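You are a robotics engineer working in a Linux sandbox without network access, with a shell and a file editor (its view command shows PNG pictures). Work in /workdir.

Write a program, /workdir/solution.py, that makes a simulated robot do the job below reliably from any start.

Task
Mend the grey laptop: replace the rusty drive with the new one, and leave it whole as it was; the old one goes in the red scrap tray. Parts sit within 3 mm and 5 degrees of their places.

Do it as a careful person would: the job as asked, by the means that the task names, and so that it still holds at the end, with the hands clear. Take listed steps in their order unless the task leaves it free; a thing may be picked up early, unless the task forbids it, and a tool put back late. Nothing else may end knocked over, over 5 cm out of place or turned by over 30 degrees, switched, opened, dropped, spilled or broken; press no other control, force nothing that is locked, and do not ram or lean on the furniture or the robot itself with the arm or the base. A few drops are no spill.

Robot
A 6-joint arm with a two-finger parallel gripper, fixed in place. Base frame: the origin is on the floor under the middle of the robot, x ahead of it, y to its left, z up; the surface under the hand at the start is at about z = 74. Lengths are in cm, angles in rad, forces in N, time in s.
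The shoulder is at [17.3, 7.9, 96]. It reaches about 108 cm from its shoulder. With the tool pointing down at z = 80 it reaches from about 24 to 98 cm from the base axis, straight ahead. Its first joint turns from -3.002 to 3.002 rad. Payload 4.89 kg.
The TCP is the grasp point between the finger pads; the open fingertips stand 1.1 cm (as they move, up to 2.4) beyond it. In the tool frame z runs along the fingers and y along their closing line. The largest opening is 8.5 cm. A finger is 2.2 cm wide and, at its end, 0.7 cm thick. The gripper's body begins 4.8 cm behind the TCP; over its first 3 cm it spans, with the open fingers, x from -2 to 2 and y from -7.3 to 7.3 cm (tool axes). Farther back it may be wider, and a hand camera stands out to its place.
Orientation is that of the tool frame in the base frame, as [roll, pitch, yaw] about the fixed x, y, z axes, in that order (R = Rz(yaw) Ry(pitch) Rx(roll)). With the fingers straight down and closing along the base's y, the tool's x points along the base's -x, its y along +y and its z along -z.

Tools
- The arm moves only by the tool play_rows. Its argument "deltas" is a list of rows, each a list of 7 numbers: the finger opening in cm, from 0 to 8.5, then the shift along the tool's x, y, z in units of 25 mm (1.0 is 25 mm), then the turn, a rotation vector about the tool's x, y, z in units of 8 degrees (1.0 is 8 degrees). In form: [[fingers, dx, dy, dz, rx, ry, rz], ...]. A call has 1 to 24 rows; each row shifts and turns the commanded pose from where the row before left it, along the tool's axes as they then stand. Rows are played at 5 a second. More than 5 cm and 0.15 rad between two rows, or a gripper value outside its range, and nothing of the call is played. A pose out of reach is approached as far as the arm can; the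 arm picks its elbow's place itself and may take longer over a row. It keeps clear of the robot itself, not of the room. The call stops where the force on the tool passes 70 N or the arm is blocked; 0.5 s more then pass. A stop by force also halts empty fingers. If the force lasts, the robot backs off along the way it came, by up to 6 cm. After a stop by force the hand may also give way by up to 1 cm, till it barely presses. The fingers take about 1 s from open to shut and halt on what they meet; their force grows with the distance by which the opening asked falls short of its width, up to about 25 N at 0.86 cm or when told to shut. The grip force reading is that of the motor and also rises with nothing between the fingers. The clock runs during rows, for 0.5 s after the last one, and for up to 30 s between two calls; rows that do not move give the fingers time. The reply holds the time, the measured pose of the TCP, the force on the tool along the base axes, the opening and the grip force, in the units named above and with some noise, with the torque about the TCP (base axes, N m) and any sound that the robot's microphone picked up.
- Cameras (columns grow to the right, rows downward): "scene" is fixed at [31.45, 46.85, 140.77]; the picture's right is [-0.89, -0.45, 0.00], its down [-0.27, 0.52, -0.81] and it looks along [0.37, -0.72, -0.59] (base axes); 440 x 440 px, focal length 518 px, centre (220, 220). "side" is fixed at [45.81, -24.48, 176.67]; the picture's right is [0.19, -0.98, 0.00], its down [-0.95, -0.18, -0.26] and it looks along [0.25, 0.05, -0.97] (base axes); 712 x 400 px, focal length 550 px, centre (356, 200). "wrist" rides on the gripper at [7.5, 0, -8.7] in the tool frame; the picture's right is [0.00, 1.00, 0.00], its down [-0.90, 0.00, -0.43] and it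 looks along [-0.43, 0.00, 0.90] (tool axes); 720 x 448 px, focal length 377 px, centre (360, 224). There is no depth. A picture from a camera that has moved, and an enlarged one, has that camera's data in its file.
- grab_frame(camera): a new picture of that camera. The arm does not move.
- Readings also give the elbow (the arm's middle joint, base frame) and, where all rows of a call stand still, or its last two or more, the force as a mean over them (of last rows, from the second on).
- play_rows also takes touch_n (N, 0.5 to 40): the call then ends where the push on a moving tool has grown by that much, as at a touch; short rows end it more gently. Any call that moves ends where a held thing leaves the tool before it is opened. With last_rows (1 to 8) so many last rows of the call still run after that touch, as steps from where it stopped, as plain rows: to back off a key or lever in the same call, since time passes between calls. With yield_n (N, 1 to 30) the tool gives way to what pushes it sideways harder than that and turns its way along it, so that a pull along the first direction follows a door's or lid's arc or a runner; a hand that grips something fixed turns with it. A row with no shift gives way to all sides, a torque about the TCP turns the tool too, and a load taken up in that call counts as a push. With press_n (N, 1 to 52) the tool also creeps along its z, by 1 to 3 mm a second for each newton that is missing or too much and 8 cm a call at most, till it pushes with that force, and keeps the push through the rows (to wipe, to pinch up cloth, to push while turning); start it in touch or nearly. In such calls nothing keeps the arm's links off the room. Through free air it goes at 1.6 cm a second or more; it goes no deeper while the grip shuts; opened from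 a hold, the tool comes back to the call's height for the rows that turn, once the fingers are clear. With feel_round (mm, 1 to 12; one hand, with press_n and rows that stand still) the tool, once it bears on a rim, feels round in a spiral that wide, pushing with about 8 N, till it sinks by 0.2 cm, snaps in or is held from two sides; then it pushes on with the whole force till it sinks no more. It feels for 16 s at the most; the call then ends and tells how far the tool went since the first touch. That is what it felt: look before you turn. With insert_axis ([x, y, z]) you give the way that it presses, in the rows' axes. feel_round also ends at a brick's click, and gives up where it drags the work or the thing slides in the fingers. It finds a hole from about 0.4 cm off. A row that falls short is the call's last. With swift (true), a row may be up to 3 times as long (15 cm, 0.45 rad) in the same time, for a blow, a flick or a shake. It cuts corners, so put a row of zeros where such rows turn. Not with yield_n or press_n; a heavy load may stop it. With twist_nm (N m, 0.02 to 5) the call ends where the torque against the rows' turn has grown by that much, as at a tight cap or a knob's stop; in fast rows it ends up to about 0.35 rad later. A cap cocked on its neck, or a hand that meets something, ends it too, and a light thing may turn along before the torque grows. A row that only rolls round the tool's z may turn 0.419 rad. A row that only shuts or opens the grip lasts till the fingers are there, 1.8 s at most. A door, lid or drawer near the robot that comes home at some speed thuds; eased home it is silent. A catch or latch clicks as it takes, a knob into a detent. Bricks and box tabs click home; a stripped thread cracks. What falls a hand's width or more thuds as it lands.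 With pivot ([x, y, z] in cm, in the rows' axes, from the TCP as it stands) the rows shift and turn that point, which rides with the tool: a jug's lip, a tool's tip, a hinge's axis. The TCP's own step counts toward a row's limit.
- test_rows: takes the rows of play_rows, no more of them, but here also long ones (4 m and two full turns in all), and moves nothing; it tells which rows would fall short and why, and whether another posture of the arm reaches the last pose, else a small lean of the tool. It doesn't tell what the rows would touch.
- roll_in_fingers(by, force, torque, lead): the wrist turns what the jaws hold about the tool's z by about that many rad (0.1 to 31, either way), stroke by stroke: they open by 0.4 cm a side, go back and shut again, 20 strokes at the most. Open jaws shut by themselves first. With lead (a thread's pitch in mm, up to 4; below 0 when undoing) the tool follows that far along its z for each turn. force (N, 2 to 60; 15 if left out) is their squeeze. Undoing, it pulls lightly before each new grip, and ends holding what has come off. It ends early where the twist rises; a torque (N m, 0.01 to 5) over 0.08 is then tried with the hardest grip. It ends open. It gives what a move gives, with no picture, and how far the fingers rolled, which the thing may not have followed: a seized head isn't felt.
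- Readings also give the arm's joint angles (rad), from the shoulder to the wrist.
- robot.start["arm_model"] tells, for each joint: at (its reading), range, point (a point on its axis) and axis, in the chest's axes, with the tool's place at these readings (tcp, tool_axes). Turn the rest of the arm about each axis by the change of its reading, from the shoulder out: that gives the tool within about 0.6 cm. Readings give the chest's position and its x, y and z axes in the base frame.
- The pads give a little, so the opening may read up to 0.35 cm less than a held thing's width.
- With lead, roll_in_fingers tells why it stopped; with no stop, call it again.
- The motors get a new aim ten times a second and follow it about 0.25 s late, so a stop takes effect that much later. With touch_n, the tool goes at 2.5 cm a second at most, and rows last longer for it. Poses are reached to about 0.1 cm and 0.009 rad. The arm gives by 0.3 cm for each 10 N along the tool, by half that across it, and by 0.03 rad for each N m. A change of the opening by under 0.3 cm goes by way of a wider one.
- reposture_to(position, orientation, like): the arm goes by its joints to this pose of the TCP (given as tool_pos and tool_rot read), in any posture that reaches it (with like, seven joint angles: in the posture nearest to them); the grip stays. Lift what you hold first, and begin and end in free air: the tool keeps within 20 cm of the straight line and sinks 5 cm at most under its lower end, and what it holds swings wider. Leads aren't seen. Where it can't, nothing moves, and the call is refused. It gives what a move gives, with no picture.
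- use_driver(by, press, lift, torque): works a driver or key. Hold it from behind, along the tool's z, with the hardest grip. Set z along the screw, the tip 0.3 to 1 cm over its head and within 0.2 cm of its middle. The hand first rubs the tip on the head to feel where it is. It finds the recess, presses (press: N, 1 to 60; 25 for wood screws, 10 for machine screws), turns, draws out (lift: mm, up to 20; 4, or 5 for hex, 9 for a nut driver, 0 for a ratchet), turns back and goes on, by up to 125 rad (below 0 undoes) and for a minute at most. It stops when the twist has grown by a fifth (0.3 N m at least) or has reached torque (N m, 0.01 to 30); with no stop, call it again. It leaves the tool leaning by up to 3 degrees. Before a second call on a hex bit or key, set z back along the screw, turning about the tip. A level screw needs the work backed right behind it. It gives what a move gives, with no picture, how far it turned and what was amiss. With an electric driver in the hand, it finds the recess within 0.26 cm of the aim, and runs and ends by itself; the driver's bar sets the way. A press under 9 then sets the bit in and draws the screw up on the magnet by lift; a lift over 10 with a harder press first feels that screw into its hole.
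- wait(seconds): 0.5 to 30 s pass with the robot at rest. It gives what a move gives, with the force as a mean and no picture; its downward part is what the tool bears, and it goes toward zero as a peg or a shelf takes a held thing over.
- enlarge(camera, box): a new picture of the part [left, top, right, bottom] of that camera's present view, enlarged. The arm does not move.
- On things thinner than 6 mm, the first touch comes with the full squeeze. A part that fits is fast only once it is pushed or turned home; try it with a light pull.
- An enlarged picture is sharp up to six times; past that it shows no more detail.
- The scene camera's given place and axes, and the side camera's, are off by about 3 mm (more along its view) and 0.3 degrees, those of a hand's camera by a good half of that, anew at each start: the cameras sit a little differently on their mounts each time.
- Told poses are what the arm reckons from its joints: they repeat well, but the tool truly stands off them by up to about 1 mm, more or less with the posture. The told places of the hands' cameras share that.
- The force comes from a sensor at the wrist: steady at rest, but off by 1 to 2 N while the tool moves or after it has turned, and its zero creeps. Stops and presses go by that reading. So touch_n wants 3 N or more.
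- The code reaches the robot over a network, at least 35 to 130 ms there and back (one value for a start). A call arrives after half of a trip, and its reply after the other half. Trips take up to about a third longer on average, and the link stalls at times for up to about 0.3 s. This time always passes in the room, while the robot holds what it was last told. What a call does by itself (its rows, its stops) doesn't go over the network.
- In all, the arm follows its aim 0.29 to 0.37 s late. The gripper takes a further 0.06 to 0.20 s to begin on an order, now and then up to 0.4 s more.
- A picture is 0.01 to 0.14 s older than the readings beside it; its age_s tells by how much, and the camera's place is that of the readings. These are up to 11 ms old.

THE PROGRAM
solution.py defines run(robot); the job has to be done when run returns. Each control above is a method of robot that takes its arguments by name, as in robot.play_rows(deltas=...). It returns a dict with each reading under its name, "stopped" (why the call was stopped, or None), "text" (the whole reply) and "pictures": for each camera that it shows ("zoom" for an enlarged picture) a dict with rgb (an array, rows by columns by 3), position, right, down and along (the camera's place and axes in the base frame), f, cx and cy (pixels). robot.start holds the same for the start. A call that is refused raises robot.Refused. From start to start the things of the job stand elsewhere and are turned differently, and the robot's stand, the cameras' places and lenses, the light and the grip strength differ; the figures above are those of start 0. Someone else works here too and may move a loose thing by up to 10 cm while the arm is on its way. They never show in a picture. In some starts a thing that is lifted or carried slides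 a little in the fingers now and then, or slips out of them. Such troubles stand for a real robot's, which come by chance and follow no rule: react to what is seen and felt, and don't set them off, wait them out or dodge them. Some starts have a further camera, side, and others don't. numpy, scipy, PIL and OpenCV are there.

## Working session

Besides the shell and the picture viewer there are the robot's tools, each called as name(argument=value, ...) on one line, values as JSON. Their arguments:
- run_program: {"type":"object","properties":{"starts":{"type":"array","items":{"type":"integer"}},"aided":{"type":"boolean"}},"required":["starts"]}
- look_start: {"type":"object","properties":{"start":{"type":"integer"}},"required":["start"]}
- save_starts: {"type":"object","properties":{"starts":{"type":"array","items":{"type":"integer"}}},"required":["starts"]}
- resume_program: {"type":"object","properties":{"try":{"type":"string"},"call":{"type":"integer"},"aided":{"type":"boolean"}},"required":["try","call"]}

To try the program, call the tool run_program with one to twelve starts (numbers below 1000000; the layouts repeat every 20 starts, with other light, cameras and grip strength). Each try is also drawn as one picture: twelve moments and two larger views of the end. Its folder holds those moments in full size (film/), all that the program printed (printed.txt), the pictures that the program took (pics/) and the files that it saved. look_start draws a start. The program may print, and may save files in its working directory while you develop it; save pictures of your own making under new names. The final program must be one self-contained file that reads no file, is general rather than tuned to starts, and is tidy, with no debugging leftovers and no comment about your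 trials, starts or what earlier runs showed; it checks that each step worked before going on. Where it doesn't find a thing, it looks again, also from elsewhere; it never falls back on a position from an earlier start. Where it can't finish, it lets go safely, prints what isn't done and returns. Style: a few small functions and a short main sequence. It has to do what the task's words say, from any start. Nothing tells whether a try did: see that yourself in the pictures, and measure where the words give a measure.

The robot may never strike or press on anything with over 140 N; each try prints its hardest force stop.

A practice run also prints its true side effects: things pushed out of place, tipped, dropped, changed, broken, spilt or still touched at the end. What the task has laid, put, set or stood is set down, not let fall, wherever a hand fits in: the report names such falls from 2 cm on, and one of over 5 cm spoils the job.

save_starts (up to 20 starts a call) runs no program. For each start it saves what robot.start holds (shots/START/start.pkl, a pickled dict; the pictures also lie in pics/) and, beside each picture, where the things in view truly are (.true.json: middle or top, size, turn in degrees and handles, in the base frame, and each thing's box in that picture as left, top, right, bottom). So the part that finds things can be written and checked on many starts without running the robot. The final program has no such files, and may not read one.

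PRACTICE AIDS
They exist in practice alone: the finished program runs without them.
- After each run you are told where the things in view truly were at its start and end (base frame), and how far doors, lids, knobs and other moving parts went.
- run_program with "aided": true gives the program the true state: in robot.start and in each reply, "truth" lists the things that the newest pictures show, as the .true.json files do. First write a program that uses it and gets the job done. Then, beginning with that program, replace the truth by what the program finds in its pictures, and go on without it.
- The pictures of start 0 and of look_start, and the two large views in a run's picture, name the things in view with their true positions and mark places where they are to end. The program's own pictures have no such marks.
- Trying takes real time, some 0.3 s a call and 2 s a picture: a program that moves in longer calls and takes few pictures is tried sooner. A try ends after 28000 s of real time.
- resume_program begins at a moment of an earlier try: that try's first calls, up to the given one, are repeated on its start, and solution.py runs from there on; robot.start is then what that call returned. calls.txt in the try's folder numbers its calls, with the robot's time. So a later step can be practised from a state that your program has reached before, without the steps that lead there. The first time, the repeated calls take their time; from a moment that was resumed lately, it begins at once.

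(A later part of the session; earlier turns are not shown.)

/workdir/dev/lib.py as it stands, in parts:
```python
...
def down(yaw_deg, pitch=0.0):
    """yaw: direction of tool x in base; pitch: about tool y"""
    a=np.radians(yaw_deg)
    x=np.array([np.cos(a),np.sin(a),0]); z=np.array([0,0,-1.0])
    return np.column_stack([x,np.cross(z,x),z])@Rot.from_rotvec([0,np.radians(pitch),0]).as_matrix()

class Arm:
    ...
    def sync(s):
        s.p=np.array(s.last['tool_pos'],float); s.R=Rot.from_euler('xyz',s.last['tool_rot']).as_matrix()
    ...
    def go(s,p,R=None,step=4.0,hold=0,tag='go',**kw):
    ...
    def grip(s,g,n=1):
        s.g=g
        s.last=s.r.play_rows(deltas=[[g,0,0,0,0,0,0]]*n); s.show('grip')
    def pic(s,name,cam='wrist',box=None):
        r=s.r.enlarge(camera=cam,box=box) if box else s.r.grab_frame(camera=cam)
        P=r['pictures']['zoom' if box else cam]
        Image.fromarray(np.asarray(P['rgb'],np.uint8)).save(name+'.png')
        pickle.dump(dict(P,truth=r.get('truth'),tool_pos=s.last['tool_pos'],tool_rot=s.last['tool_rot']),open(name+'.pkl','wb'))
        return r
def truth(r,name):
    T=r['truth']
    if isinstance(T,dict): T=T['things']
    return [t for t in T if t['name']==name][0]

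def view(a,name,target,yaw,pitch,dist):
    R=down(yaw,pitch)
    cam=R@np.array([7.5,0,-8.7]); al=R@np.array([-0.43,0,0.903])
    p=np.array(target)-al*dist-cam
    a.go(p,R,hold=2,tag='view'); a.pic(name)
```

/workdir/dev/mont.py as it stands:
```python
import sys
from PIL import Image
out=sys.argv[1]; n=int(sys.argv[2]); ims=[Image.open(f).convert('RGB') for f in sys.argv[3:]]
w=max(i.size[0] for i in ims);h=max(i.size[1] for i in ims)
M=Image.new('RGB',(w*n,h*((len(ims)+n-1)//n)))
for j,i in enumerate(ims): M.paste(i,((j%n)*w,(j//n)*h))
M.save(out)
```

```bash
cd /workdir/runs/005_start1; grep -E '^(==|grip)' printed.txt | sed -E 's/ F \[[^]]*\] T \[[^]]*\]//; s/stop None .*mean force/MF/; s/stop stopped in row ([0-9]+).*tool got/stop\1/; s/ t [0-9.]+//' | cut -c1-150; grep -A3 'joint angles' printed.txt;  python3 ../../dev/mont.py ../../dev/v.png 2 new_in.png cov_in.png bat_in.png end.png
```

```text
grip pos [58.18, -51.09, 77.44] rot [-3.14, 0.003, 0.546] gap 1.0 26.4 MF: [-1.64, 0.07, 2.71]']
== trial new 0.3 0 0 aim [ 57.08 -31.01  78.7 ]
== touch pos [57.13, -31.07, 79.32] rot [-3.138, 0.0, 3.093] gap 1.0 26.8 stop8"]
== press pos [57.09, -31.05, 79.24] rot [-3.136, 0.002, 3.09] gap 1.0 26.8 MF: [0.3, 1.12, 0.88]']
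== press pos [57.13, -31.04, 79.15] rot [-3.133, 0.002, 3.091] gap 1.0 26.2 MF: [0.03, 1.52, 3.28]']
== press pos [57.09, -31.03, 79.07] rot [-3.133, 0.002, 3.092] gap 1.04 26.4 MF: [-0.14, 1.5, 3.13]']
== out pos [57.12, -31.05, 81.27] rot [-3.138, 0.0, 3.093] gap 1.0 26.2 stop None []
== trial new 0 0.3 0 aim [ 57.39 -30.72  78.7 ]
== touch pos [57.33, -30.79, 79.22] rot [3.133, -0.004, 3.084] gap 1.0 27.0 stop9"]
== press pos [57.31, -30.79, 79.2] rot [3.133, -0.002, 3.084] gap 1.0 27.2 MF: [-1.56, 0.46, 2.46]']
== press pos [57.28, -30.74, 79.14] rot [3.135, -0.002, 3.082] gap 1.0 26.9 MF: [-3.37, -1.15, 4.22]']
== press pos [57.27, -30.77, 79.06] rot [3.133, -0.002, 3.084] gap 1.0 27.0 MF: [-5.38, 1.97, 6.74]']
== out pos [57.35, -30.72, 81.16] rot [3.134, -0.004, 3.084] gap 1.0 27.0 stop None []
== trial new 0.15 0.15 0 aim [ 57.23 -30.87  78.7 ]
== touch pos [57.21, -30.85, 79.15] rot [-3.136, -0.004, 3.091] gap 1.0 26.7 stop10"]
== press pos [57.2, -30.85, 79.12] rot [3.14, -0.002, 3.089] gap 1.0 26.6 MF: [-0.6, 1.21, 2.03]']
== press pos [57.19, -30.83, 79.11] rot [3.14, 0.0, 3.089] gap 1.0 26.3 MF: [-0.89, 1.71, 4.67]']
== press pos [57.19, -30.8, 78.97] rot [3.137, 0.0, 3.091] gap 1.0 26.4 MF: [-3.56, 3.4, 9.38]']
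== out pos [57.24, -30.86, 81.05] rot [3.138, 0.0, 3.091] gap 1.0 26.9 stop None []
== trial new 0 0 3 aim [ 57.09 -30.71  78.7 ]
== touch pos [57.1, -30.78, 79.3] rot [3.142, 0.0, -3.14] gap 1.0 26.9 stop8"]
== press pos [57.09, -30.78, 79.3] rot [3.14, 0.002, -3.14] gap 1.0 26.3 MF: [2.45, -0.58, 2.04]']
== press pos [57.11, -30.77, 79.27] rot [3.14, -0.002, -3.141] gap 1.0 27.1 MF: [1.65, 0.66, 4.34]']
== press pos [57.15, -30.75, 79.17] rot [-3.141, -0.002, 3.14] gap 1.0 26.8 MF: [2.31, 0.52, 6.11]']
== out pos [57.08, -30.69, 81.25] rot [3.14, 0.0, -3.138] gap 1.0 26.6 stop None []
== trial new 0 0 0 aim [ 57.09 -30.71  78.7 ]
== touch pos [57.09, -30.66, 78.61] rot [3.14, -0.005, 3.082] gap 1.0 26.4 stop13"]
== press pos [57.09, -30.66, 78.61] rot [3.14, -0.004, 3.082] gap 1.0 26.4 MF: [2.39, 2.69, -0.59]']
== press pos [57.08, -30.66, 78.61] rot [3.14, -0.004, 3.082] gap 1.0 26.7 MF: [1.29, 3.21, 4.01]']
== press pos [57.08, -30.66, 78.61] rot [3.14, -0.002, 3.082] gap 1.0 26.5 MF: [0.82, 3.45, 6.59]']
grip pos [57.03, -30.77, 78.6] rot [-3.14, 0.007, 3.082] gap 3.04 0.0 MF: [0.72, 0.4, -0.1]']
grip pos [40.82, 12.03, 76.77] rot [3.14, -0.002, 3.091] gap 1.21 26.9 MF: [-0.24, -0.25, 0.01]']
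== trial cov 0.3 0 0 aim [ 58.68 -26.18  79.8 ]
== touch pos [58.76, -26.23, 80.04] rot [3.14, 0.002, 3.091] gap 1.21 26.2 stop11"]
== press pos [58.7, -26.22, 80.02] rot [-3.14, 0.003, 3.091] gap 1.21 26.9 MF: [1.04, -1.28, 2.27]']
== press pos [58.7, -26.2, 80.0] rot [-3.14, 0.005, 3.084] gap 1.21 26.7 MF: [-1.14, -0.01, 7.25]']
== press pos [58.72, -26.21, 79.99] rot [-3.14, 0.005, 3.082] gap 1.21 27.0 MF: [-1.66, 0.19, 9.91]']
== out pos [58.68, -26.19, 81.96] rot [3.14, -0.002, 3.082] gap 1.21 26.5 stop None []
== trial cov 0 0.3 0 aim [ 59.  -25.9  79.8]
== touch pos [58.96, -25.94, 80.0] rot [-3.14, 0.005, 3.091] gap 1.21 27.0 stop11"]
== press pos [58.96, -25.94, 80.0] rot [-3.14, 0.007, 3.091] gap 1.21 26.6 MF: [-1.11, -0.63, 2.49]']
== press pos [58.97, -25.94, 79.98] rot [-3.14, 0.01, 3.091] gap 1.21 26.6 MF: [-2.06, 0.06, 6.78]']
== press pos [58.98, -25.95, 79.96] rot [-3.14, 0.012, 3.093] gap 1.21 26.8 MF: [-2.49, 0.3, 9.52]']
== out pos [58.91, -25.89, 81.92] rot [-3.14, 0.005, 3.091] gap 1.21 26.5 stop None []
== trial cov 0.15 0.15 0 aim [ 58.84 -26.04  79.8 ]
== touch pos [58.86, -26.11, 80.02] rot [3.14, -0.002, 3.091] gap 1.21 26.3 stop11"]
== press pos [58.86, -26.11, 80.01] rot [3.14, 0.0, 3.091] gap 1.21 27.1 MF: [-1.22, -0.35, 2.8]']
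== press pos [58.85, -26.12, 79.99] rot [-3.141, 0.004, 3.091] gap 1.21 26.4 MF: [-2.58, 1.03, 7.17]']
== press pos [58.87, -26.12, 79.98] rot [3.141, 0.005, 3.093] gap 1.21 27.1 MF: [-3.54, 1.78, 9.7]']
== out pos [58.84, -26.1, 81.96] rot [3.14, -0.002, 3.091] gap 1.21 26.3 stop None []
== trial cov 0 0 2 aim [ 58.7  -25.89  79.8 ]
== touch pos [58.73, -25.91, 80.05] rot [3.138, -0.004, 3.126] gap 1.21 26.9 stop11"]
== press pos [58.73, -25.91, 80.04] rot [3.14, -0.004, 3.126] gap 1.21 26.2 MF: [0.45, -0.55, 2.35]']
== press pos [58.73, -25.91, 80.04] rot [3.14, -0.004, 3.126] gap 1.21 26.1 MF: [-0.51, 0.77, 7.39]']
== press pos [58.73, -25.91, 80.04] rot [3.141, -0.004, 3.126] gap 1.21 27.0 MF: [-1.33, 1.26, 9.53]']
== out pos [58.67, -25.87, 81.91] rot [3.14, -0.004, 3.126] gap 1.21 27.0 stop None []
== trial cov 0 0 0 aim [ 58.7  -25.89  79.8 ]
== touch pos [58.7, -25.94, 79.8] rot [3.141, -0.003, 3.091] gap 1.21 26.5 stop12"]
== press pos [58.7, -25.94, 79.8] rot [3.141, -0.003, 3.091] gap 1.21 26.0 MF: [-0.32, -0.38, -1.02]']
== press pos [58.7, -25.94, 79.8] rot [3.141, -0.003, 3.091] gap 1.21 26.8 MF: [-0.76, 0.74, 4.2]']
== press pos [58.7, -25.94, 79.8] rot [3.141, -0.003, 3.091] gap 1.21 26.8 MF: [-1.44, 0.98, 6.74]']
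grip pos [58.7, -25.94, 79.81] rot [3.141, -0.003, 3.091] gap 2.99 0.1 MF: [0.59, -0.31, -0.78]']
grip pos [42.11, -20.07, 77.28] rot [-3.141, 0.004, -1.623] gap 4.91 26.7 MF: [1.87, -0.69, -1.3]']
== trial bat 0.3 0 0 aim [ 71.27 -22.84  79.5 ]
== touch pos [71.32, -22.87, 80.45] rot [3.14, -0.009, -1.625] gap 4.91 26.5 stop7"]
== press pos [71.32, -22.88, 80.4] rot [3.142, -0.009, -1.618] gap 4.91 27.0 MF: [-0.94, -0.23, 0.3]']
== press pos [71.32, -22.85, 80.29] rot [-3.138, -0.009, -1.616] gap 4.91 26.7 MF: [-0.75, 0.76, 2.08]']
== press pos [71.31, -22.83, 80.19] rot [-3.136, -0.011, -1.616] gap 4.91 26.3 MF: [-0.21, 0.78, 2.93]']
== out pos [71.26, -22.81, 82.36] rot [3.141, -0.002, -1.616] gap 4.91 26.3 stop None []
== trial bat 0 -0.3 0 aim [ 70.99 -22.52  79.5 ]
== touch pos [70.98, -22.52, 80.79] rot [3.141, 0.0, -1.625] gap 4.91 26.4 stop3"]
== press pos [70.99, -22.54, 80.75] rot [3.142, 0.005, -1.625] gap 4.91 26.5 MF: [0.19, -0.4, -0.08]']
== press pos [70.99, -22.57, 80.66] rot [3.14, 0.007, -1.625] gap 4.91 26.9 MF: [0.3, -0.88, 2.05]']
== press pos [70.99, -22.59, 80.55] rot [3.14, 0.009, -1.625] gap 4.91 26.3 MF: [-0.03, -0.85, 3.01]']
== out pos [70.96, -22.53, 82.77] rot [-3.14, -0.002, -1.625] gap 4.91 26.2 stop None []
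== trial bat 0.15 0.15 0 aim [ 71.43 -22.7   79.5 ]
== touch pos [71.43, -22.77, 80.45] rot [-3.142, -0.002, -1.625] gap 4.88 26.3 stop6"]
== press pos [71.46, -22.78, 80.38] rot [-3.14, -0.009, -1.625] gap 4.88 26.3 MF: [0.22, 1.94, 1.49]']
== press pos [71.43, -22.67, 80.29] rot [-3.138, -0.011, -1.625] gap 4.88 26.4 MF: [0.02, 1.12, 2.99]']
== press pos [71.43, -22.68, 80.22] rot [-3.138, -0.011, -1.625] gap 4.88 27.1 MF: [-0.87, 2.71, 4.18]']
== out pos [71.41, -22.66, 82.29] rot [-3.141, -0.002, -1.625] gap 4.88 26.7 stop None []
== trial bat 0 0 2 aim [ 71.29 -22.54  79.5 ]
== touch pos [71.36, -22.47, 80.25] rot [-3.141, 0.01, -1.593] gap 4.88 26.5 stop7"]
== press pos [71.36, -22.48, 80.26] rot [-3.14, 0.012, -1.592] gap 4.88 26.4 MF: [1.38, 2.59, -0.78]']
== press pos [71.4, -22.51, 80.17] rot [-3.141, 0.007, -1.59] gap 4.88 26.4 MF: [0.71, 2.99, 1.84]']
== press pos [71.39, -22.5, 80.15] rot [-3.14, 0.005, -1.59] gap 4.88 27.0 MF: [2.15, 3.16, 3.28]']
== out pos [71.28, -22.55, 82.23] rot [3.142, 0.01, -1.585] gap 4.88 26.4 stop None []
== trial bat 0 0 0 aim [ 71.29 -22.54  79.5 ]
== touch pos [71.34, -22.48, 80.47] rot [3.136, 0.004, -1.623] gap 4.88 26.4 stop6"]
== press pos [71.29, -22.46, 80.36] rot [3.138, 0.005, -1.623] gap 4.88 26.9 MF: [0.29, 3.41, -0.18]']
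== press pos [71.27, -22.43, 80.25] rot [3.138, 0.005, -1.623] gap 4.88 25.4 MF: [0.74, 2.92, -0.38]']
== press pos [71.32, -22.44, 80.06] rot [3.14, 0.005, -1.623] gap 4.88 26.7 MF: [0.87, 3.26, -0.23]']
grip pos [71.25, -22.54, 80.39] rot [-3.138, 0.003, -1.623] gap 6.56 0.0 MF: [0.28, 1.0, -0.38]']
joint angles: [-0.96, 0.742, 0.0, 1.4, 2.147, 1.571, 1.646]
elbow: [23.08, -23.1, 127.29]
joints allow a turn about the tool's z of: [1.396, -4.712]
chest position: [0.0, -0.01, 96.01]
```

View /workdir/dev/v.png

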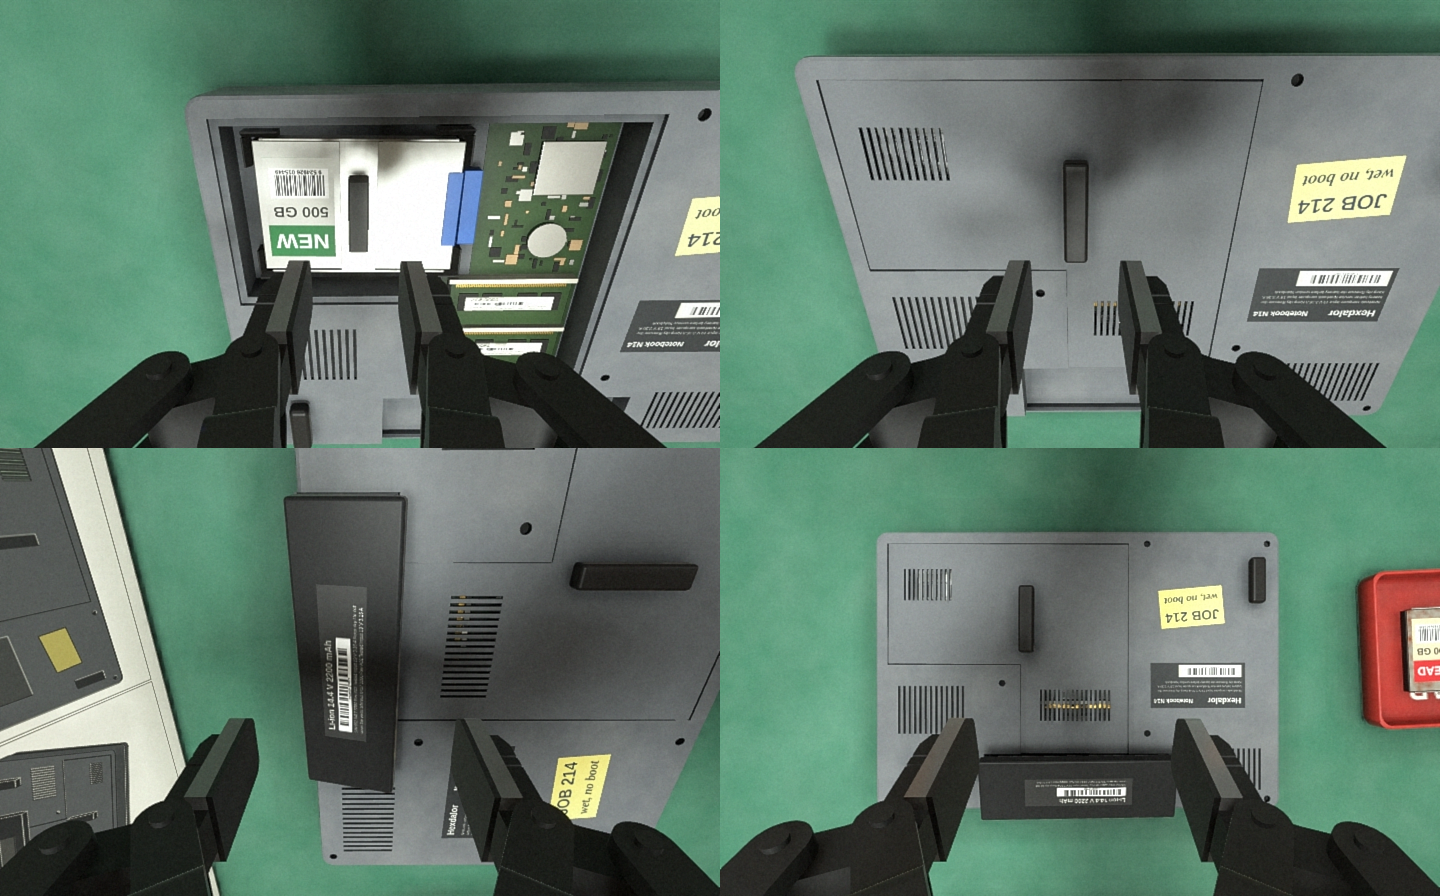

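```bash
cd /workdir/runs/005_start1; grep heard printed.txt | sed -E 's/ rot.*heard/ heard/' | cut -c1-150; cd /workdir; cat > dev/vis.py <<'E'
import pickle, numpy as np, cv2
from PIL import Image
from scipy.spatial.transform import Rotation as Rot
def load(n): return pickle.load(open('/workdir/runs/'+n+'.pkl','rb'))
def proj(P,X):
    d=X-np.array(P['position']); z=d@np.array(P['along'])
    return np.stack([P['cx']+P['f']*(d@np.array(P['right']))/z,P['cy']+P['f']*(d@np.array(P['down']))/z],-1)
def ortho(P,c,yaw,z,ur,vr,res=0.025,grid=True):
    u=np.array([np.cos(np.radians(yaw)),np.sin(np.radians(yaw)),0]); v=np.array([-u[1],u[0],0])
    us=np.arange(ur[0],ur[1],res); vs=np.arange(vr[1],vr[0],-res)
    X=np.array([*c,z])+us[None,:,None]*u+vs[:,None,None]*v
    uv=proj(P,X).astype(np.float32)-0.5
    im=cv2.remap(np.asarray(P['rgb']),uv[...,0],uv[...,1],cv2.INTER_CUBIC)
    im=(255*(im/255.)**0.7).astype(np.uint8)
    if grid:
        for a in range(int(np.ceil(ur[0])),int(ur[1])+1):
            x=int(round((a-ur[0])/res)); cv2.putText(im,str(a),(x-6,12),0,0.4,(255,255,0))
            for b in range(int(np.ceil(vr[0])),int(vr[1])+1):
                y=int(round((vr[1]-b)/res)); im[max(y-1,0):y+2,x:x+1]=(255,0,255); im[y:y+1,max(x-1,0):x+2]=(255,0,255)
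        for b in range(int(np.ceil(vr[0])),int(vr[1])+1):
            y=int(round((vr[1]-b)/res)); cv2.putText(im,str(b),(0,y+4),0,0.4,(255,255,0))
    return im
E
cat > dev/c.py <<'E'
from vis import *
a=ortho(load('003_start1/lap0'),(62.9,-22.1),-93,77.25,(-17,17),(-12,12))
Image.fromarray(a).save('/workdir/dev/v.png')
E
cd dev; python3 c.py
```

```text
== touch t 232.4 pos [57.09, -30.66, 78.61] heard: snap', "stopped in row 13: the force on the tool changed by as much as was asked; the commanded pos
== touch t 302.8 pos [58.7, -25.94, 79.8] heard: snap', "stopped in row 12: the force on the tool changed by as much as was asked; the commanded pose 
```

View /workdir/dev/v.png

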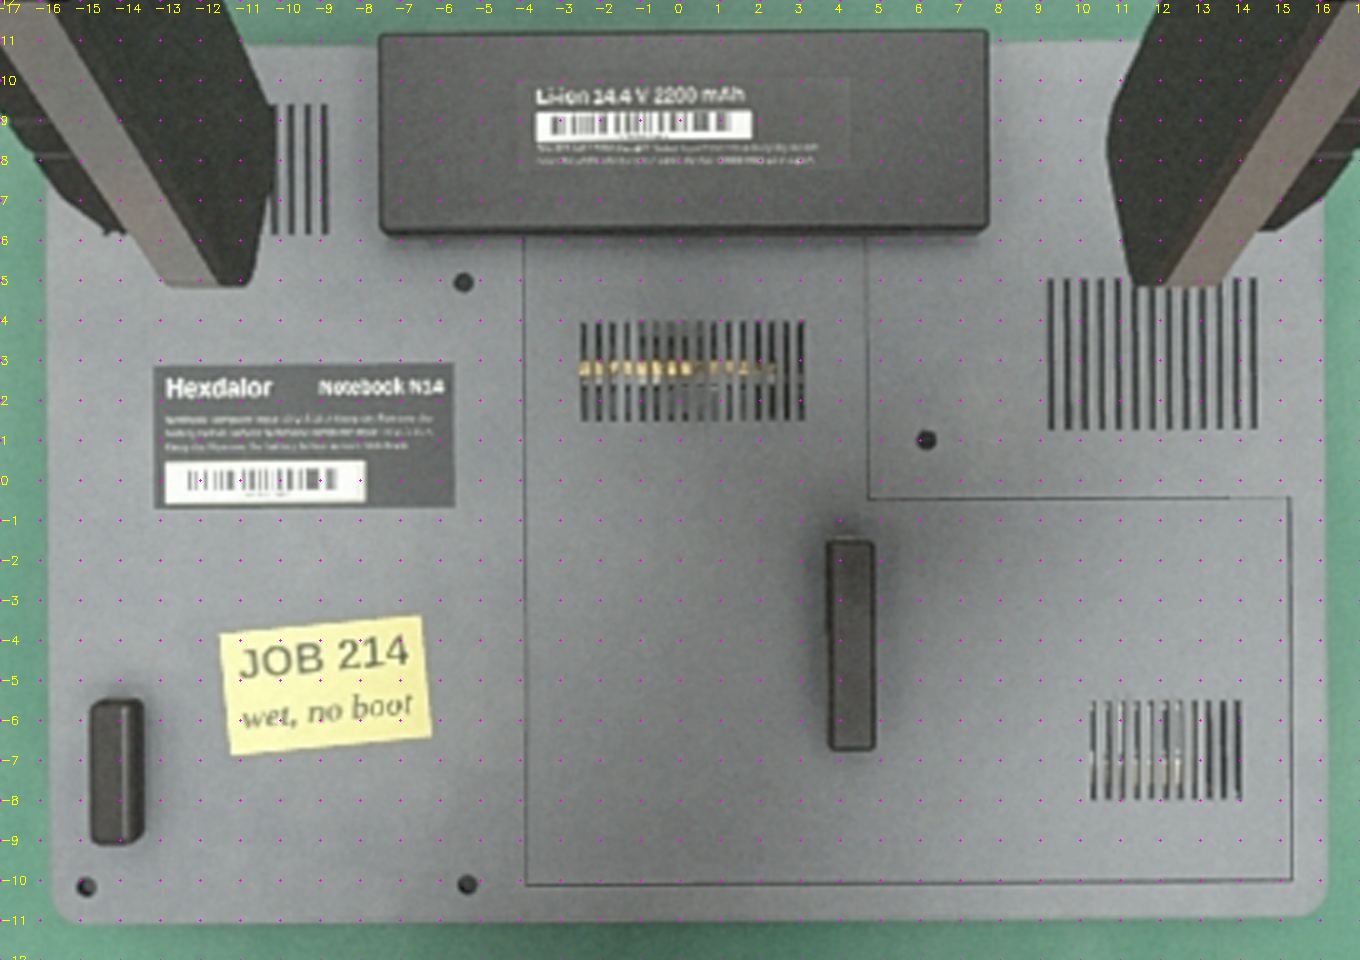

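```bash
cd /workdir/dev; cat > c.py <<'E'
from vis import *
a=ortho(load('004_start1/empty1'),(62.9,-22.1),-93,77.25,(-7,17),(-12,3))
b=ortho(load('004_start1/new0'),(58.2,-51.1),121,74.95,(-6,6),(-5,5))
c=ortho(load('004_start1/tray0'),(62.4,11),-90,75.35,(-6,6),(-5,5))
d=ortho(load('004_start1/nobat1'),(62.9,-22.1),-93,77.25,(-17,17),(0,12))
e=ortho(load('003_start1/bat_at'),(71.29,-22.54),-93,78.3,(-8,8),(-3,3))
M=np.zeros((1360,1460,3),np.uint8)
def put(i,y,x): M[y:y+i.shape[0],x:x+i.shape[1]]=i
put(d,0,0);put(a,490,0);put(b,490,970);put(c,900,970);put(e,1100,0)
Image.fromarray(M).save('/workdir/dev/v.png')
E
python3 c.py
```

```text
(no output)
```

View /workdir/dev/v.png

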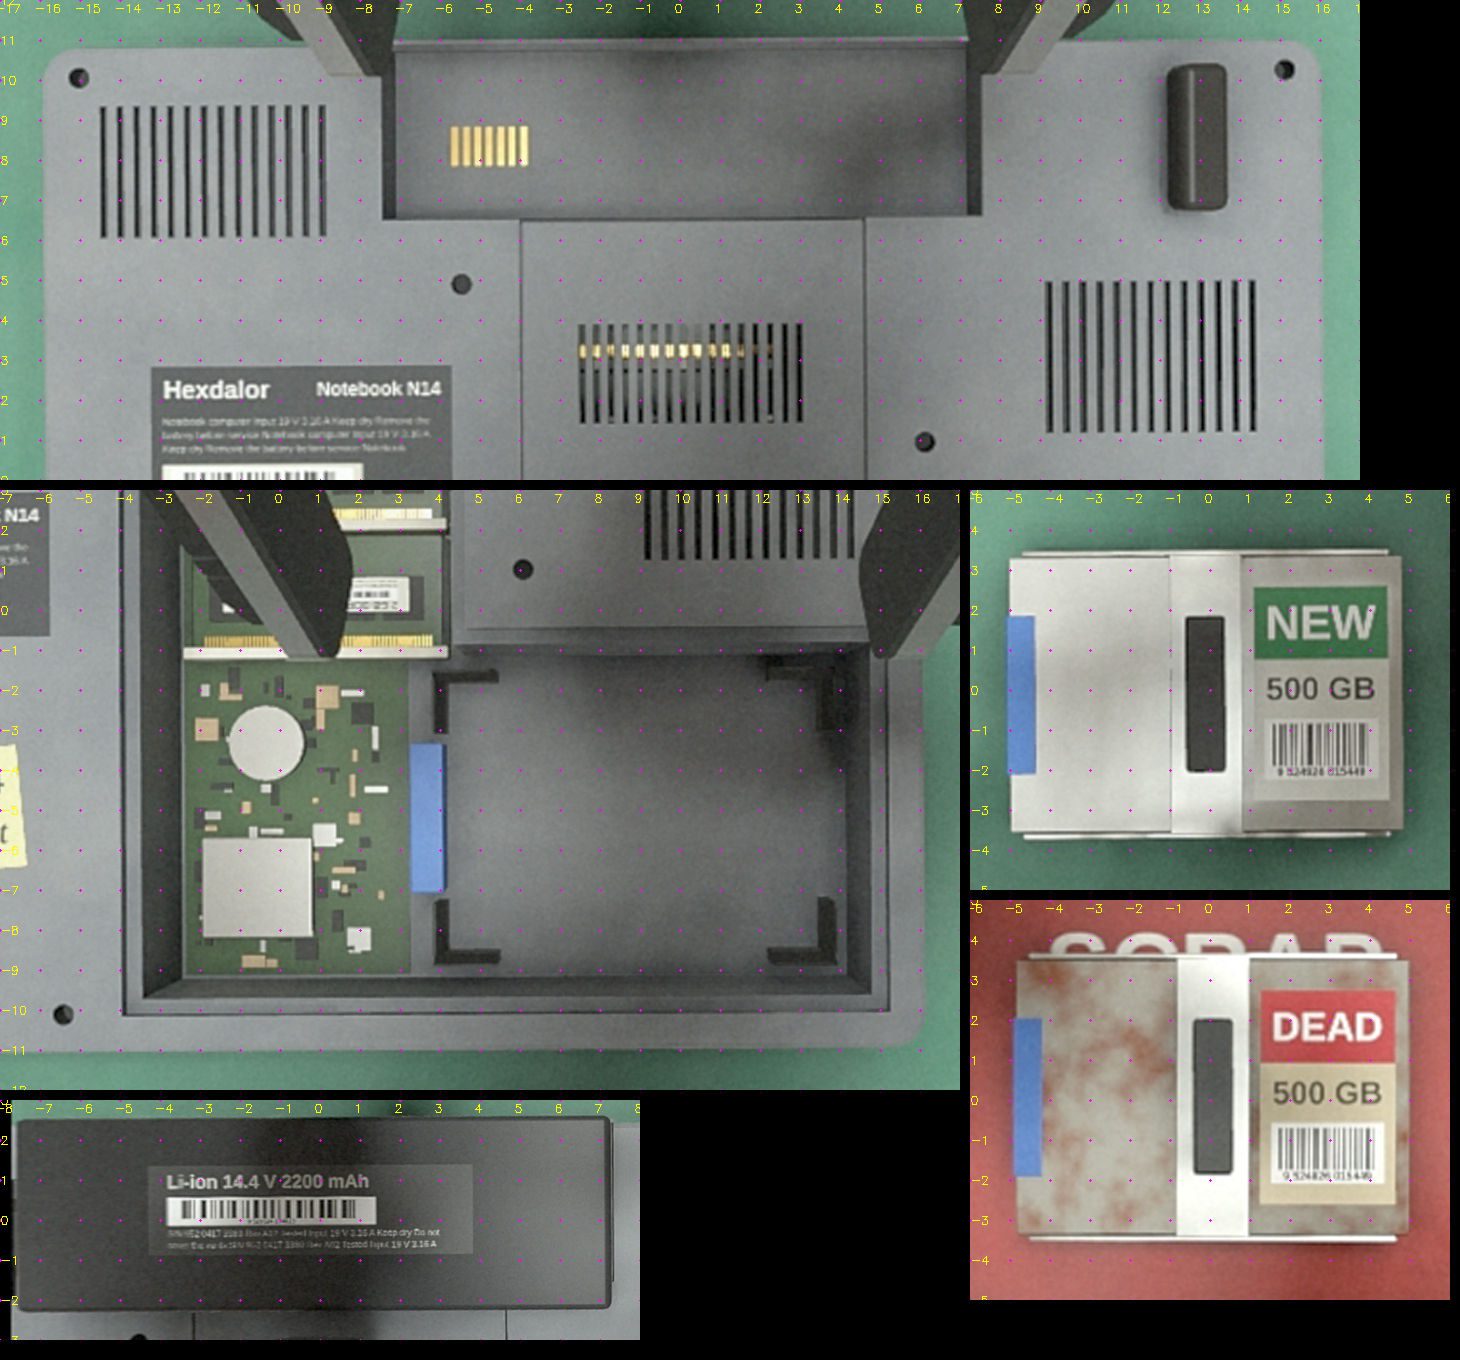

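```bash
cd /workdir; cat > dev/e5.py <<'E'
def run(robot):
    a=Arm(robot)
    L=truth(robot.start,'grey laptop'); c=np.array(L['centre'][:2]); yaw=L['yaw']
    N=truth(robot.start,'new drive'); T=np.array(truth(robot.start,'scrap')['top'])
    u=np.array([np.cos(np.radians(yaw)),np.sin(np.radians(yaw))]); v=np.array([-u[1],u[0]])
    W=lambda a,b,z: np.array([*(c+a*u+b*v),z])
    def views(name,target,L):
        a.g=8.5
        for k,(yw,pt,d) in enumerate(L):
            a.sync(); a.go([*a.p[:2],max(a.p[2],88)]); view(a,'%s%d'%(name,k),target,yw,pt,d)
        a.sync(); a.go([*a.p[:2],max(a.p[2],88)])
    def fine(p,R,n=5):
        for i in range(n):
            a.sync(); a.go(p,R,hold=1,tag='x'); a.sync()
            print('fine',i,(a.p-p).round(2),(Rot.from_matrix(a.R@R.T).as_rotvec()*1000).round(1))
    def move(name,src,dst,R,g):
        a.g=g; a.go(src+[0,0,5],R,hold=2); a.pic(name+'_above'); a.sync()
        a.go(src,R,step=1); fine(src,R); a.pic(name+'_at'); a.grip(0); a.pic(name+'_grip')
        a.go(src+[0,0,2.2],R,step=0.3,hold=2); a.pic(name+'_hover')
        a.go(src+[0,0,5],R,step=1); a.go([*dst[:2],src[2]+5]); a.go(dst+[0,0,1],step=1.5,hold=2); a.pic(name+'_held')
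        a.go(dst-[0,0,1],step=0.15,touch_n=4,tag='down'); a.grip(g); a.go(dst+[0,0,5],hold=2); a.pic(name+'_left')
    V=[(180,25,20),(100,0,20),(100,45,20),(180,-10,20),(180,50,20),(260,0,20),(260,45,20)]
    views('lapA',W(0,0,77.3),[(180,25,30),(100,0,28),(180,-5,28),(260,0,28),(260,45,28)])
    views('lapB',W(-8,0,77.3),[(180,25,19),(100,0,20),(260,10,20)])
    views('lapC',W(8,2,77.3),[(260,10,20),(180,25,19),(100,10,20)])
    views('new',np.array(N['centre']),V)
    views('tray',T,[(180,25,25),(120,0,25),(240,0,25)])
    B=np.array([T[0]-24,T[1]-20,77.35]); C=np.array([T[0]-22,T[1]+8,76.7])
    move('bat',W(0,8.4,79.55),B,down(yaw),6.5)
    views('bat',B-[0,0,1.2],V)
    views('nobat',W(0,6,77.3),[(180,25,21),(110,10,22),(250,10,22)])
    move('cov',W(4.1,-4.1,79.8),C,down(yaw-90),3)
    views('cov',C+[2,0,-2.4],[(y,p,23) for y,p,d in V])
    views('open',W(6,-4,76.3),[(y,p,22) for y,p,d in V])
    move('old',W(8.9,-5.35,78.72),T+[0,0,3.5],down(yaw-90),3)
    views('old',T+[0,0,1],V[:4])
    views('empty',W(6,-4,76.3),[(180,25,21),(110,10,22),(250,10,22)])
    for r in (90,91,91.5,92,92.5,93):
        for z in (79.5,82.5,86):
            a.sync(); p=np.array([6+r*0.961,-r*0.277,z]); R=down(-102)
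            rv=Rot.from_matrix(a.R.T@R).as_rotvec()
            t=robot.test_rows(deltas=[[8.5,*map(float,a.R.T@(p-a.p)/2.5),*map(float,np.degrees(rv)/8)]])
            print('reach',r,z,t)
E
cat dev/lib.py dev/e5.py > solution.py
```

```text
(no output)
```

run_program(starts=[2,7,13,19], aided=true)

```text
start 2: the program ran to its end; ended at 348 s after 249 calls; force stops 0; side effects: none; picture: runs/006_start2/film.png
truly, at the start (base frame, cm): grey laptop middle [63.1, -16.0, 76.1], turned -93.0 degrees; new drive middle [58.6, -42.9, 74.9], turned -71.0 degrees; grey bay cover middle [61.0, -21.4, 77.6], turned -93.0 degrees; slim battery middle [71.5, -16.5, 77.3], turned -93.0 degrees; rusty drive middle [57.3, -24.5, 76.1], turned -93.0 degrees; scrap top [72.3, 16.0, 74.4], turned -90.0 degrees
truly, at the end (base frame, cm): grey laptop middle [63.1, -16.0, 76.1], turned -93.0 degrees; new drive middle [58.6, -42.9, 74.9], turned -71.0 degrees; grey bay cover middle [60.7, -21.4, 77.8], turned -93.0 degrees; slim battery middle [48.2, -4.0, 75.1], turned -93.0 degrees; rusty drive middle [57.3, -24.5, 76.1], turned -93.0 degrees; scrap top [72.3, 16.0, 74.4], turned -90.0 degrees; small memory module middle [63.9, -16.3, 75.6], turned -93.0 degrees; small memory module middle [67.4, -16.5, 75.6], turned -93.0 degrees; red scrap tray middle [72.3, 16.0, 75.1], turned -90.0 degrees; leaflet middle [102.6, -10.0, 87.3], turned -72.0 degrees
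, 'top': [72.3, 16.0, 74.4], 'size': [16.4, 12.4], 'yaw': -90.0}, {'name': 'small memory module', 'centre': [63.9, -16.3, 75.6], 'size': [6.8, 3.0, 0.3], 'yaw': -93.0, 'tilt': 0, 'foot_top_z': [75.4, 75.7]}, {'name': 'small memory module', 'centre': [67.4, -16.5, 75.6], 'size': [6.8, 3.0, 0.3], 'yaw': -93.0, 'tilt': 0, 'foot_top_z': [75.4, 75.7]}, {'name': 'red scrap tray', 'centre': [72.3, 16.0, 75.1], 'size': [17.0, 13.0, 2.2], 'yaw': -90.0, 'tilt': 0, 'foot_top_z': [74.0, 76.2]}, {'name': 'leaflet', 'centre': [102.6, -10.0, 87.3], 'size': [42.0, 19.3, 26.5], 'yaw': -72.0, 'tilt': 0, 'foot_top_z': [74.0, 100.5]}], 'pictures': {}}
reach 93 86 {'stopped': None, 'text': 'would fall short: row 1 (row 1: joint 3 at its end (1 is at the shoulder); short by 1.5 cm and 0.017 rad; no clear posture reaches the last pose from here; it does with the tool turned by [-0.105, -0.506, 0.0] rad about the base axes)', 'would fall short': 'row 1 (row 1: joint 3 at its end (1 is at the shoulder); short by 1.5 cm and 0.017 rad; no clear posture reaches the last pose from here; it does with the tool turned by [-0.105, -0.506, 0.0] rad about the base axes)', 'truth': [{'name': 'grey laptop', 'centre': [63.1, -16.0, 76.1], 'size': [32.0, 22.2, 4.2], 'yaw': -93.0, 'tilt': 0, 'foot_top_z': [74.0, 78.2]}, {'name': 'new drive', 'centre': [58.6, -42.9, 74.9], 'size': [10.0, 7.2, 1.8], 'yaw': -71.0, 'tilt': 0, 'foot_top_z': [74.0, 75.7]}, {'name': 'grey bay cover', 'centre': [60.7, -21.4, 77.8], 'size': [19.0, 16.5, 1.1], 'yaw': -93.0, 'tilt': 1, 'foot_top_z': [77.1, 78.4]}, {'name': 'slim battery', 'centre': [48.2, -4.0, 75.1], 'size': [14.8, 4.9, 2.1], 'yaw': -93.0, 'tilt': 0, 'foot_top_z': [74.0, 76.1]}, {'name': 'rusty drive', 'centre': [57.3, -24.5, 76.1], 'size': [10.0, 7.2, 1.8], 'yaw': -93.0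, 'tilt': 0, 'foot_top_z': [75.2, 77.0]}, {'name': 'scrap', 'top': [72.3, 16.0, 74.4], 'size': [16.4, 12.4], 'yaw': -90.0}, {'name': 'small memory module', 'centre': [63.9, -16.3, 75.6], 'size': [6.8, 3.0, 0.3], 'yaw': -93.0, 'tilt': 0, 'foot_top_z': [75.4, 75.7]}, {'name': 'small memory module', 'centre': [67.4, -16.5, 75.6], 'size': [6.8, 3.0, 0.3], 'yaw': -93.0, 'tilt': 0, 'foot_top_z': [75.4, 75.7]}, {'name': 'red scrap tray', 'centre': [72.3, 16.0, 75.1], 'size': [17.0, 13.0, 2.2], 'yaw': -90.0, 'tilt': 0, 'foot_top_z': [74.0, 76.2]}, {'name': 'leaflet', 'centre': [102.6, -10.0, 87.3], 'size': [42.0, 19.3, 26.5], 'yaw': -72.0, 'tilt': 0, 'foot_top_z': [74.0, 100.5]}], 'pictures': {}}

start 7: the program ran to its end; ended at 313 s after 248 calls; force stops 0; side effects: none; picture: runs/006_start7/film.png
truly, at the start (base frame, cm): grey laptop middle [64.5, -8.4, 76.1], turned -88.0 degrees; new drive middle [61.9, -33.6, 74.9], turned 143.0 degrees; grey bay cover middle [62.9, -13.9, 77.6], turned -88.0 degrees; slim battery middle [72.9, -8.0, 77.3], turned -88.0 degrees; rusty drive middle [59.5, -17.4, 76.1], turned -88.0 degrees; scrap top [62.3, 21.0, 74.4], turned -90.0 degrees; small memory module middle [68.8, -8.4, 75.6], turned -88.0 degrees
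truly, at the end (base frame, cm): grey laptop middle [64.5, -8.4, 76.1], turned -88.0 degrees; new drive middle [61.9, -33.6, 74.9], turned 143.0 degrees; grey bay cover middle [42.6, 27.6, 74.6], turned -88.0 degrees; slim battery middle [38.3, 0.9, 75.1], turned -88.0 degrees; rusty drive middle [62.3, 21.1, 75.3], turned -88.0 degrees; scrap top [62.3, 21.0, 74.4], turned -90.0 degrees; small memory module middle [65.3, -8.6, 75.6], turned -88.0 degrees; small memory module middle [68.8, -8.4, 75.6], turned -88.0 degrees; red scrap tray middle [62.3, 21.0, 75.1], turned -90.0 degrees; leaflet middle [96.4, 1.8, 87.3], turned -94.0 degrees
name': 'scrap', 'top': [62.3, 21.0, 74.4], 'size': [16.4, 12.4], 'yaw': -90.0}, {'name': 'small memory module', 'centre': [65.3, -8.6, 75.6], 'size': [6.8, 3.0, 0.3], 'yaw': -88.0, 'tilt': 0, 'foot_top_z': [75.4, 75.7]}, {'name': 'small memory module', 'centre': [68.8, -8.4, 75.6], 'size': [6.8, 3.0, 0.3], 'yaw': -88.0, 'tilt': 0, 'foot_top_z': [75.4, 75.7]}, {'name': 'red scrap tray', 'centre': [62.3, 21.0, 75.1], 'size': [17.0, 13.0, 2.2], 'yaw': -90.0, 'tilt': 0, 'foot_top_z': [74.0, 76.2]}, {'name': 'leaflet', 'centre': [96.4, 1.8, 87.3], 'size': [42.0, 19.3, 26.5], 'yaw': -94.0, 'tilt': 0, 'foot_top_z': [74.0, 100.5]}], 'pictures': {}}
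reach 93 86 {'stopped': None, 'text': 'would fall short: row 1 (row 1: joint 3 at its end (1 is at the shoulder); short by 1.6 cm and 0.017 rad; no clear posture reaches the last pose from here; it does with the tool turned by [-0.105, -0.506, 0.0] rad about the base axes)', 'would fall short': 'row 1 (row 1: joint 3 at its end (1 is at the shoulder); short by 1.6 cm and 0.017 rad; no clear posture reaches the last pose from here; it does with the tool turned by [-0.105, -0.506, 0.0] rad about the base axes)', 'truth': [{'name': 'grey laptop', 'centre': [64.5, -8.4, 76.1], 'size': [32.0, 22.2, 4.2], 'yaw': -88.0, 'tilt': 0, 'foot_top_z': [74.0, 78.2]}, {'name': 'new drive', 'centre': [61.9, -33.6, 74.9], 'size': [10.0, 7.2, 1.8], 'yaw': 143.0, 'tilt': 0, 'foot_top_z': [74.0, 75.7]}, {'name': 'grey bay cover', 'centre': [42.6, 27.6, 74.6], 'size': [19.0, 16.5, 1.1], 'yaw': -88.0, 'tilt': 0, 'foot_top_z': [74.0, 75.1]}, {'name': 'slim battery', 'centre': [38.3, 0.9, 75.1], 'size': [14.8, 4.9, 2.1], 'yaw': -88.0, 'tilt': 0, 'foot_top_z': [74.0, 76.1]}, {'name': 'rusty drive', 'centre': [62.3, 21.1, 75.3], 'size': [10.0, 7.2, 1.8], 'yaw': -88.0, 'tilt': 0, 'foot_top_z': [74.4, 76.1]}, {'name': 'scrap', 'top': [62.3, 21.0, 74.4], 'size': [16.4, 12.4], 'yaw': -90.0}, {'name': 'small memory module', 'centre': [65.3, -8.6, 75.6], 'size': [6.8, 3.0, 0.3], 'yaw': -88.0, 'tilt': 0, 'foot_top_z': [75.4, 75.7]}, {'name': 'small memory module', 'centre': [68.8, -8.4, 75.6], 'size': [6.8, 3.0, 0.3], 'yaw': -88.0, 'tilt': 0, 'foot_top_z': [75.4, 75.7]}, {'name': 'red scrap tray', 'centre': [62.3, 21.0, 75.1], 'size': [17.0, 13.0, 2.2], 'yaw': -90.0, 'tilt': 0, 'foot_top_z': [74.0, 76.2]}, {'name': 'leaflet', 'centre': [96.4, 1.8, 87.3], 'size': [42.0, 19.3, 26.5], 'yaw': -94.0, 'tilt':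 0, 'foot_top_z': [74.0, 100.5]}], 'pictures': {}}

start 13: the program ran to its end; ended at 309 s after 248 calls; force stops 0; side effects: none; picture: runs/006_start13/film.png
truly, at the start (base frame, cm): grey laptop middle [71.2, -23.2, 76.1], turned -101.0 degrees; new drive middle [69.3, -53.7, 74.9], turned 145.0 degrees; grey bay cover middle [68.4, -28.3, 77.6], turned -101.0 degrees; slim battery middle [79.4, -24.7, 77.3], turned -101.0 degrees; rusty drive middle [64.3, -30.8, 76.1], turned -101.0 degrees; scrap top [72.3, 6.0, 74.4], turned -90.0 degrees; small memory module middle [75.3, -24.2, 75.6], turned -101.0 degrees; red scrap tray middle [72.3, 6.0, 75.1], turned -90.0 degrees
truly, at the end (base frame, cm): grey laptop middle [71.2, -23.2, 76.1], turned -101.0 degrees; new drive middle [69.3, -53.7, 74.9], turned 145.0 degrees; grey bay cover middle [52.1, 12.1, 74.6], turned -101.0 degrees; slim battery middle [48.4, -13.9, 75.1], turned -101.0 degrees; rusty drive middle [72.6, 6.0, 75.3], turned -101.0 degrees; scrap top [72.3, 6.0, 74.4], turned -90.0 degrees; small memory module middle [71.9, -23.6, 75.6], turned -101.0 degrees; small memory module middle [75.3, -24.2, 75.6], turned -101.0 degrees; red scrap tray middle [72.3, 6.0, 75.1], turned -90.0 degrees; leaflet middle [103.9, -28.8, 87.3], turned -83.0 degrees
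'top': [72.3, 6.0, 74.4], 'size': [16.4, 12.4], 'yaw': -90.0}, {'name': 'small memory module', 'centre': [71.9, -23.6, 75.6], 'size': [6.8, 3.0, 0.3], 'yaw': -101.0, 'tilt': 0, 'foot_top_z': [75.4, 75.7]}, {'name': 'small memory module', 'centre': [75.3, -24.2, 75.6], 'size': [6.8, 3.0, 0.3], 'yaw': -101.0, 'tilt': 0, 'foot_top_z': [75.4, 75.7]}, {'name': 'red scrap tray', 'centre': [72.3, 6.0, 75.1], 'size': [17.0, 13.0, 2.2], 'yaw': -90.0, 'tilt': 0, 'foot_top_z': [74.0, 76.2]}, {'name': 'leaflet', 'centre': [103.9, -28.8, 87.3], 'size': [42.0, 19.3, 26.5], 'yaw': -83.0, 'tilt': 0, 'foot_top_z': [74.0, 100.5]}], 'pictures': {}}
reach 93 86 {'stopped': None, 'text': 'would fall short: row 1 (row 1: joint 3 at its end (1 is at the shoulder); short by 1.6 cm and 0.017 rad; no clear posture reaches the last pose from here; it does with the tool turned by [-0.105, -0.506, 0.0] rad about the base axes)', 'would fall short': 'row 1 (row 1: joint 3 at its end (1 is at the shoulder); short by 1.6 cm and 0.017 rad; no clear posture reaches the last pose from here; it does with the tool turned by [-0.105, -0.506, 0.0] rad about the base axes)', 'truth': [{'name': 'grey laptop', 'centre': [71.2, -23.2, 76.1], 'size': [32.0, 22.2, 4.2], 'yaw': -101.0, 'tilt': 0, 'foot_top_z': [74.0, 78.2]}, {'name': 'new drive', 'centre': [69.3, -53.7, 74.9], 'size': [10.0, 7.2, 1.8], 'yaw': 145.0, 'tilt': 0, 'foot_top_z': [74.0, 75.7]}, {'name': 'grey bay cover', 'centre': [52.1, 12.1, 74.6], 'size': [19.0, 16.5, 1.1], 'yaw': -101.0, 'tilt': 0, 'foot_top_z': [74.0, 75.1]}, {'name': 'slim battery', 'centre': [48.4, -13.9, 75.1], 'size': [14.8, 4.9, 2.1], 'yaw': -101.0, 'tilt': 0, 'foot_top_z': [74.0, 76.1]}, {'name': 'rusty drive', 'centre': [72.6, 6.0, 75.3], 'size': [10.0, 7.2, 1.8], 'yaw': -101.0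, 'tilt': 0, 'foot_top_z': [74.4, 76.1]}, {'name': 'scrap', 'top': [72.3, 6.0, 74.4], 'size': [16.4, 12.4], 'yaw': -90.0}, {'name': 'small memory module', 'centre': [71.9, -23.6, 75.6], 'size': [6.8, 3.0, 0.3], 'yaw': -101.0, 'tilt': 0, 'foot_top_z': [75.4, 75.7]}, {'name': 'small memory module', 'centre': [75.3, -24.2, 75.6], 'size': [6.8, 3.0, 0.3], 'yaw': -101.0, 'tilt': 0, 'foot_top_z': [75.4, 75.7]}, {'name': 'red scrap tray', 'centre': [72.3, 6.0, 75.1], 'size': [17.0, 13.0, 2.2], 'yaw': -90.0, 'tilt': 0, 'foot_top_z': [74.0, 76.2]}, {'name': 'leaflet', 'centre': [103.9, -28.8, 87.3], 'size': [42.0, 19.3, 26.5], 'yaw': -83.0, 'tilt': 0, 'foot_top_z': [74.0, 100.5]}], 'pictures': {}}

start 19: the program ran to its end; ended at 318 s after 248 calls; force stops 0; side effects: none; picture: runs/006_start19/film.png
truly, at the start (base frame, cm): grey laptop middle [71.4, -14.0, 76.1], turned -88.0 degrees; new drive middle [66.5, -42.0, 74.9], turned -155.0 degrees; grey bay cover middle [69.7, -19.5, 77.6], turned -88.0 degrees; slim battery middle [79.8, -13.7, 77.3], turned -88.0 degrees; rusty drive middle [66.3, -22.9, 76.1], turned -88.0 degrees; scrap top [72.3, 16.0, 74.4], turned -90.0 degrees
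truly, at the end (base frame, cm): grey laptop middle [71.4, -14.0, 76.1], turned -88.0 degrees; new drive middle [66.5, -42.0, 74.9], turned -155.0 degrees; grey bay cover middle [52.3, 22.6, 74.6], turned -88.0 degrees; slim battery middle [48.2, -3.9, 75.1], turned -88.0 degrees; rusty drive middle [72.0, 16.1, 75.3], turned -88.0 degrees; scrap top [72.3, 16.0, 74.4], turned -90.0 degrees; small memory module middle [72.2, -14.2, 75.6], turned -88.0 degrees; small memory module middle [75.6, -14.1, 75.6], turned -88.0 degrees; red scrap tray middle [72.3, 16.0, 75.1], turned -90.0 degrees; leaflet middle [106.8, -17.4, 87.3], turned -90.0 degrees
', 'top': [72.3, 16.0, 74.4], 'size': [16.4, 12.4], 'yaw': -90.0}, {'name': 'small memory module', 'centre': [72.2, -14.2, 75.6], 'size': [6.8, 3.0, 0.3], 'yaw': -88.0, 'tilt': 0, 'foot_top_z': [75.4, 75.7]}, {'name': 'small memory module', 'centre': [75.6, -14.1, 75.6], 'size': [6.8, 3.0, 0.3], 'yaw': -88.0, 'tilt': 0, 'foot_top_z': [75.4, 75.7]}, {'name': 'red scrap tray', 'centre': [72.3, 16.0, 75.1], 'size': [17.0, 13.0, 2.2], 'yaw': -90.0, 'tilt': 0, 'foot_top_z': [74.0, 76.2]}, {'name': 'leaflet', 'centre': [106.8, -17.4, 87.3], 'size': [42.0, 19.3, 26.5], 'yaw': -90.0, 'tilt': 0, 'foot_top_z': [74.0, 100.5]}], 'pictures': {}}
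reach 93 86 {'stopped': None, 'text': 'would fall short: row 1 (row 1: joint 3 at its end (1 is at the shoulder); short by 1.4 cm and 0.017 rad; no clear posture reaches the last pose from here; it does with the tool turned by [-0.105, -0.506, 0.0] rad about the base axes)', 'would fall short': 'row 1 (row 1: joint 3 at its end (1 is at the shoulder); short by 1.4 cm and 0.017 rad; no clear posture reaches the last pose from here; it does with the tool turned by [-0.105, -0.506, 0.0] rad about the base axes)', 'truth': [{'name': 'grey laptop', 'centre': [71.4, -14.0, 76.1], 'size': [32.0, 22.2, 4.2], 'yaw': -88.0, 'tilt': 0, 'foot_top_z': [74.0, 78.2]}, {'name': 'new drive', 'centre': [66.5, -42.0, 74.9], 'size': [10.0, 7.2, 1.8], 'yaw': -155.0, 'tilt': 0, 'foot_top_z': [74.0, 75.7]}, {'name': 'grey bay cover', 'centre': [52.3, 22.6, 74.6], 'size': [19.0, 16.5, 1.1], 'yaw': -88.0, 'tilt': 0, 'foot_top_z': [74.0, 75.1]}, {'name': 'slim battery', 'centre': [48.2, -3.9, 75.1], 'size': [14.8, 4.9, 2.1], 'yaw': -88.0, 'tilt': 0, 'foot_top_z': [74.0, 76.1]}, {'name': 'rusty drive', 'centre': [72.0, 16.1, 75.3], 'size': [10.0, 7.2, 1.8], 'yaw': -88.0, 'tilt': 0, 'foot_top_z': [74.4, 76.1]}, {'name': 'scrap', 'top': [72.3, 16.0, 74.4], 'size': [16.4, 12.4], 'yaw': -90.0}, {'name': 'small memory module', 'centre': [72.2, -14.2, 75.6], 'size': [6.8, 3.0, 0.3], 'yaw': -88.0, 'tilt': 0, 'foot_top_z': [75.4, 75.7]}, {'name': 'small memory module', 'centre': [75.6, -14.1, 75.6], 'size': [6.8, 3.0, 0.3], 'yaw': -88.0, 'tilt': 0, 'foot_top_z': [75.4, 75.7]}, {'name': 'red scrap tray', 'centre': [72.3, 16.0, 75.1], 'size': [17.0, 13.0, 2.2], 'yaw': -90.0, 'tilt': 0, 'foot_top_z': [74.0, 76.2]}, {'name': 'leaflet', 'centre': [106.8, -17.4, 87.3], 'size': [42.0, 19.3, 26.5], 'yaw': -90.0,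 'tilt': 0, 'foot_top_z': [74.0, 100.5]}], 'pictures': {}}
```

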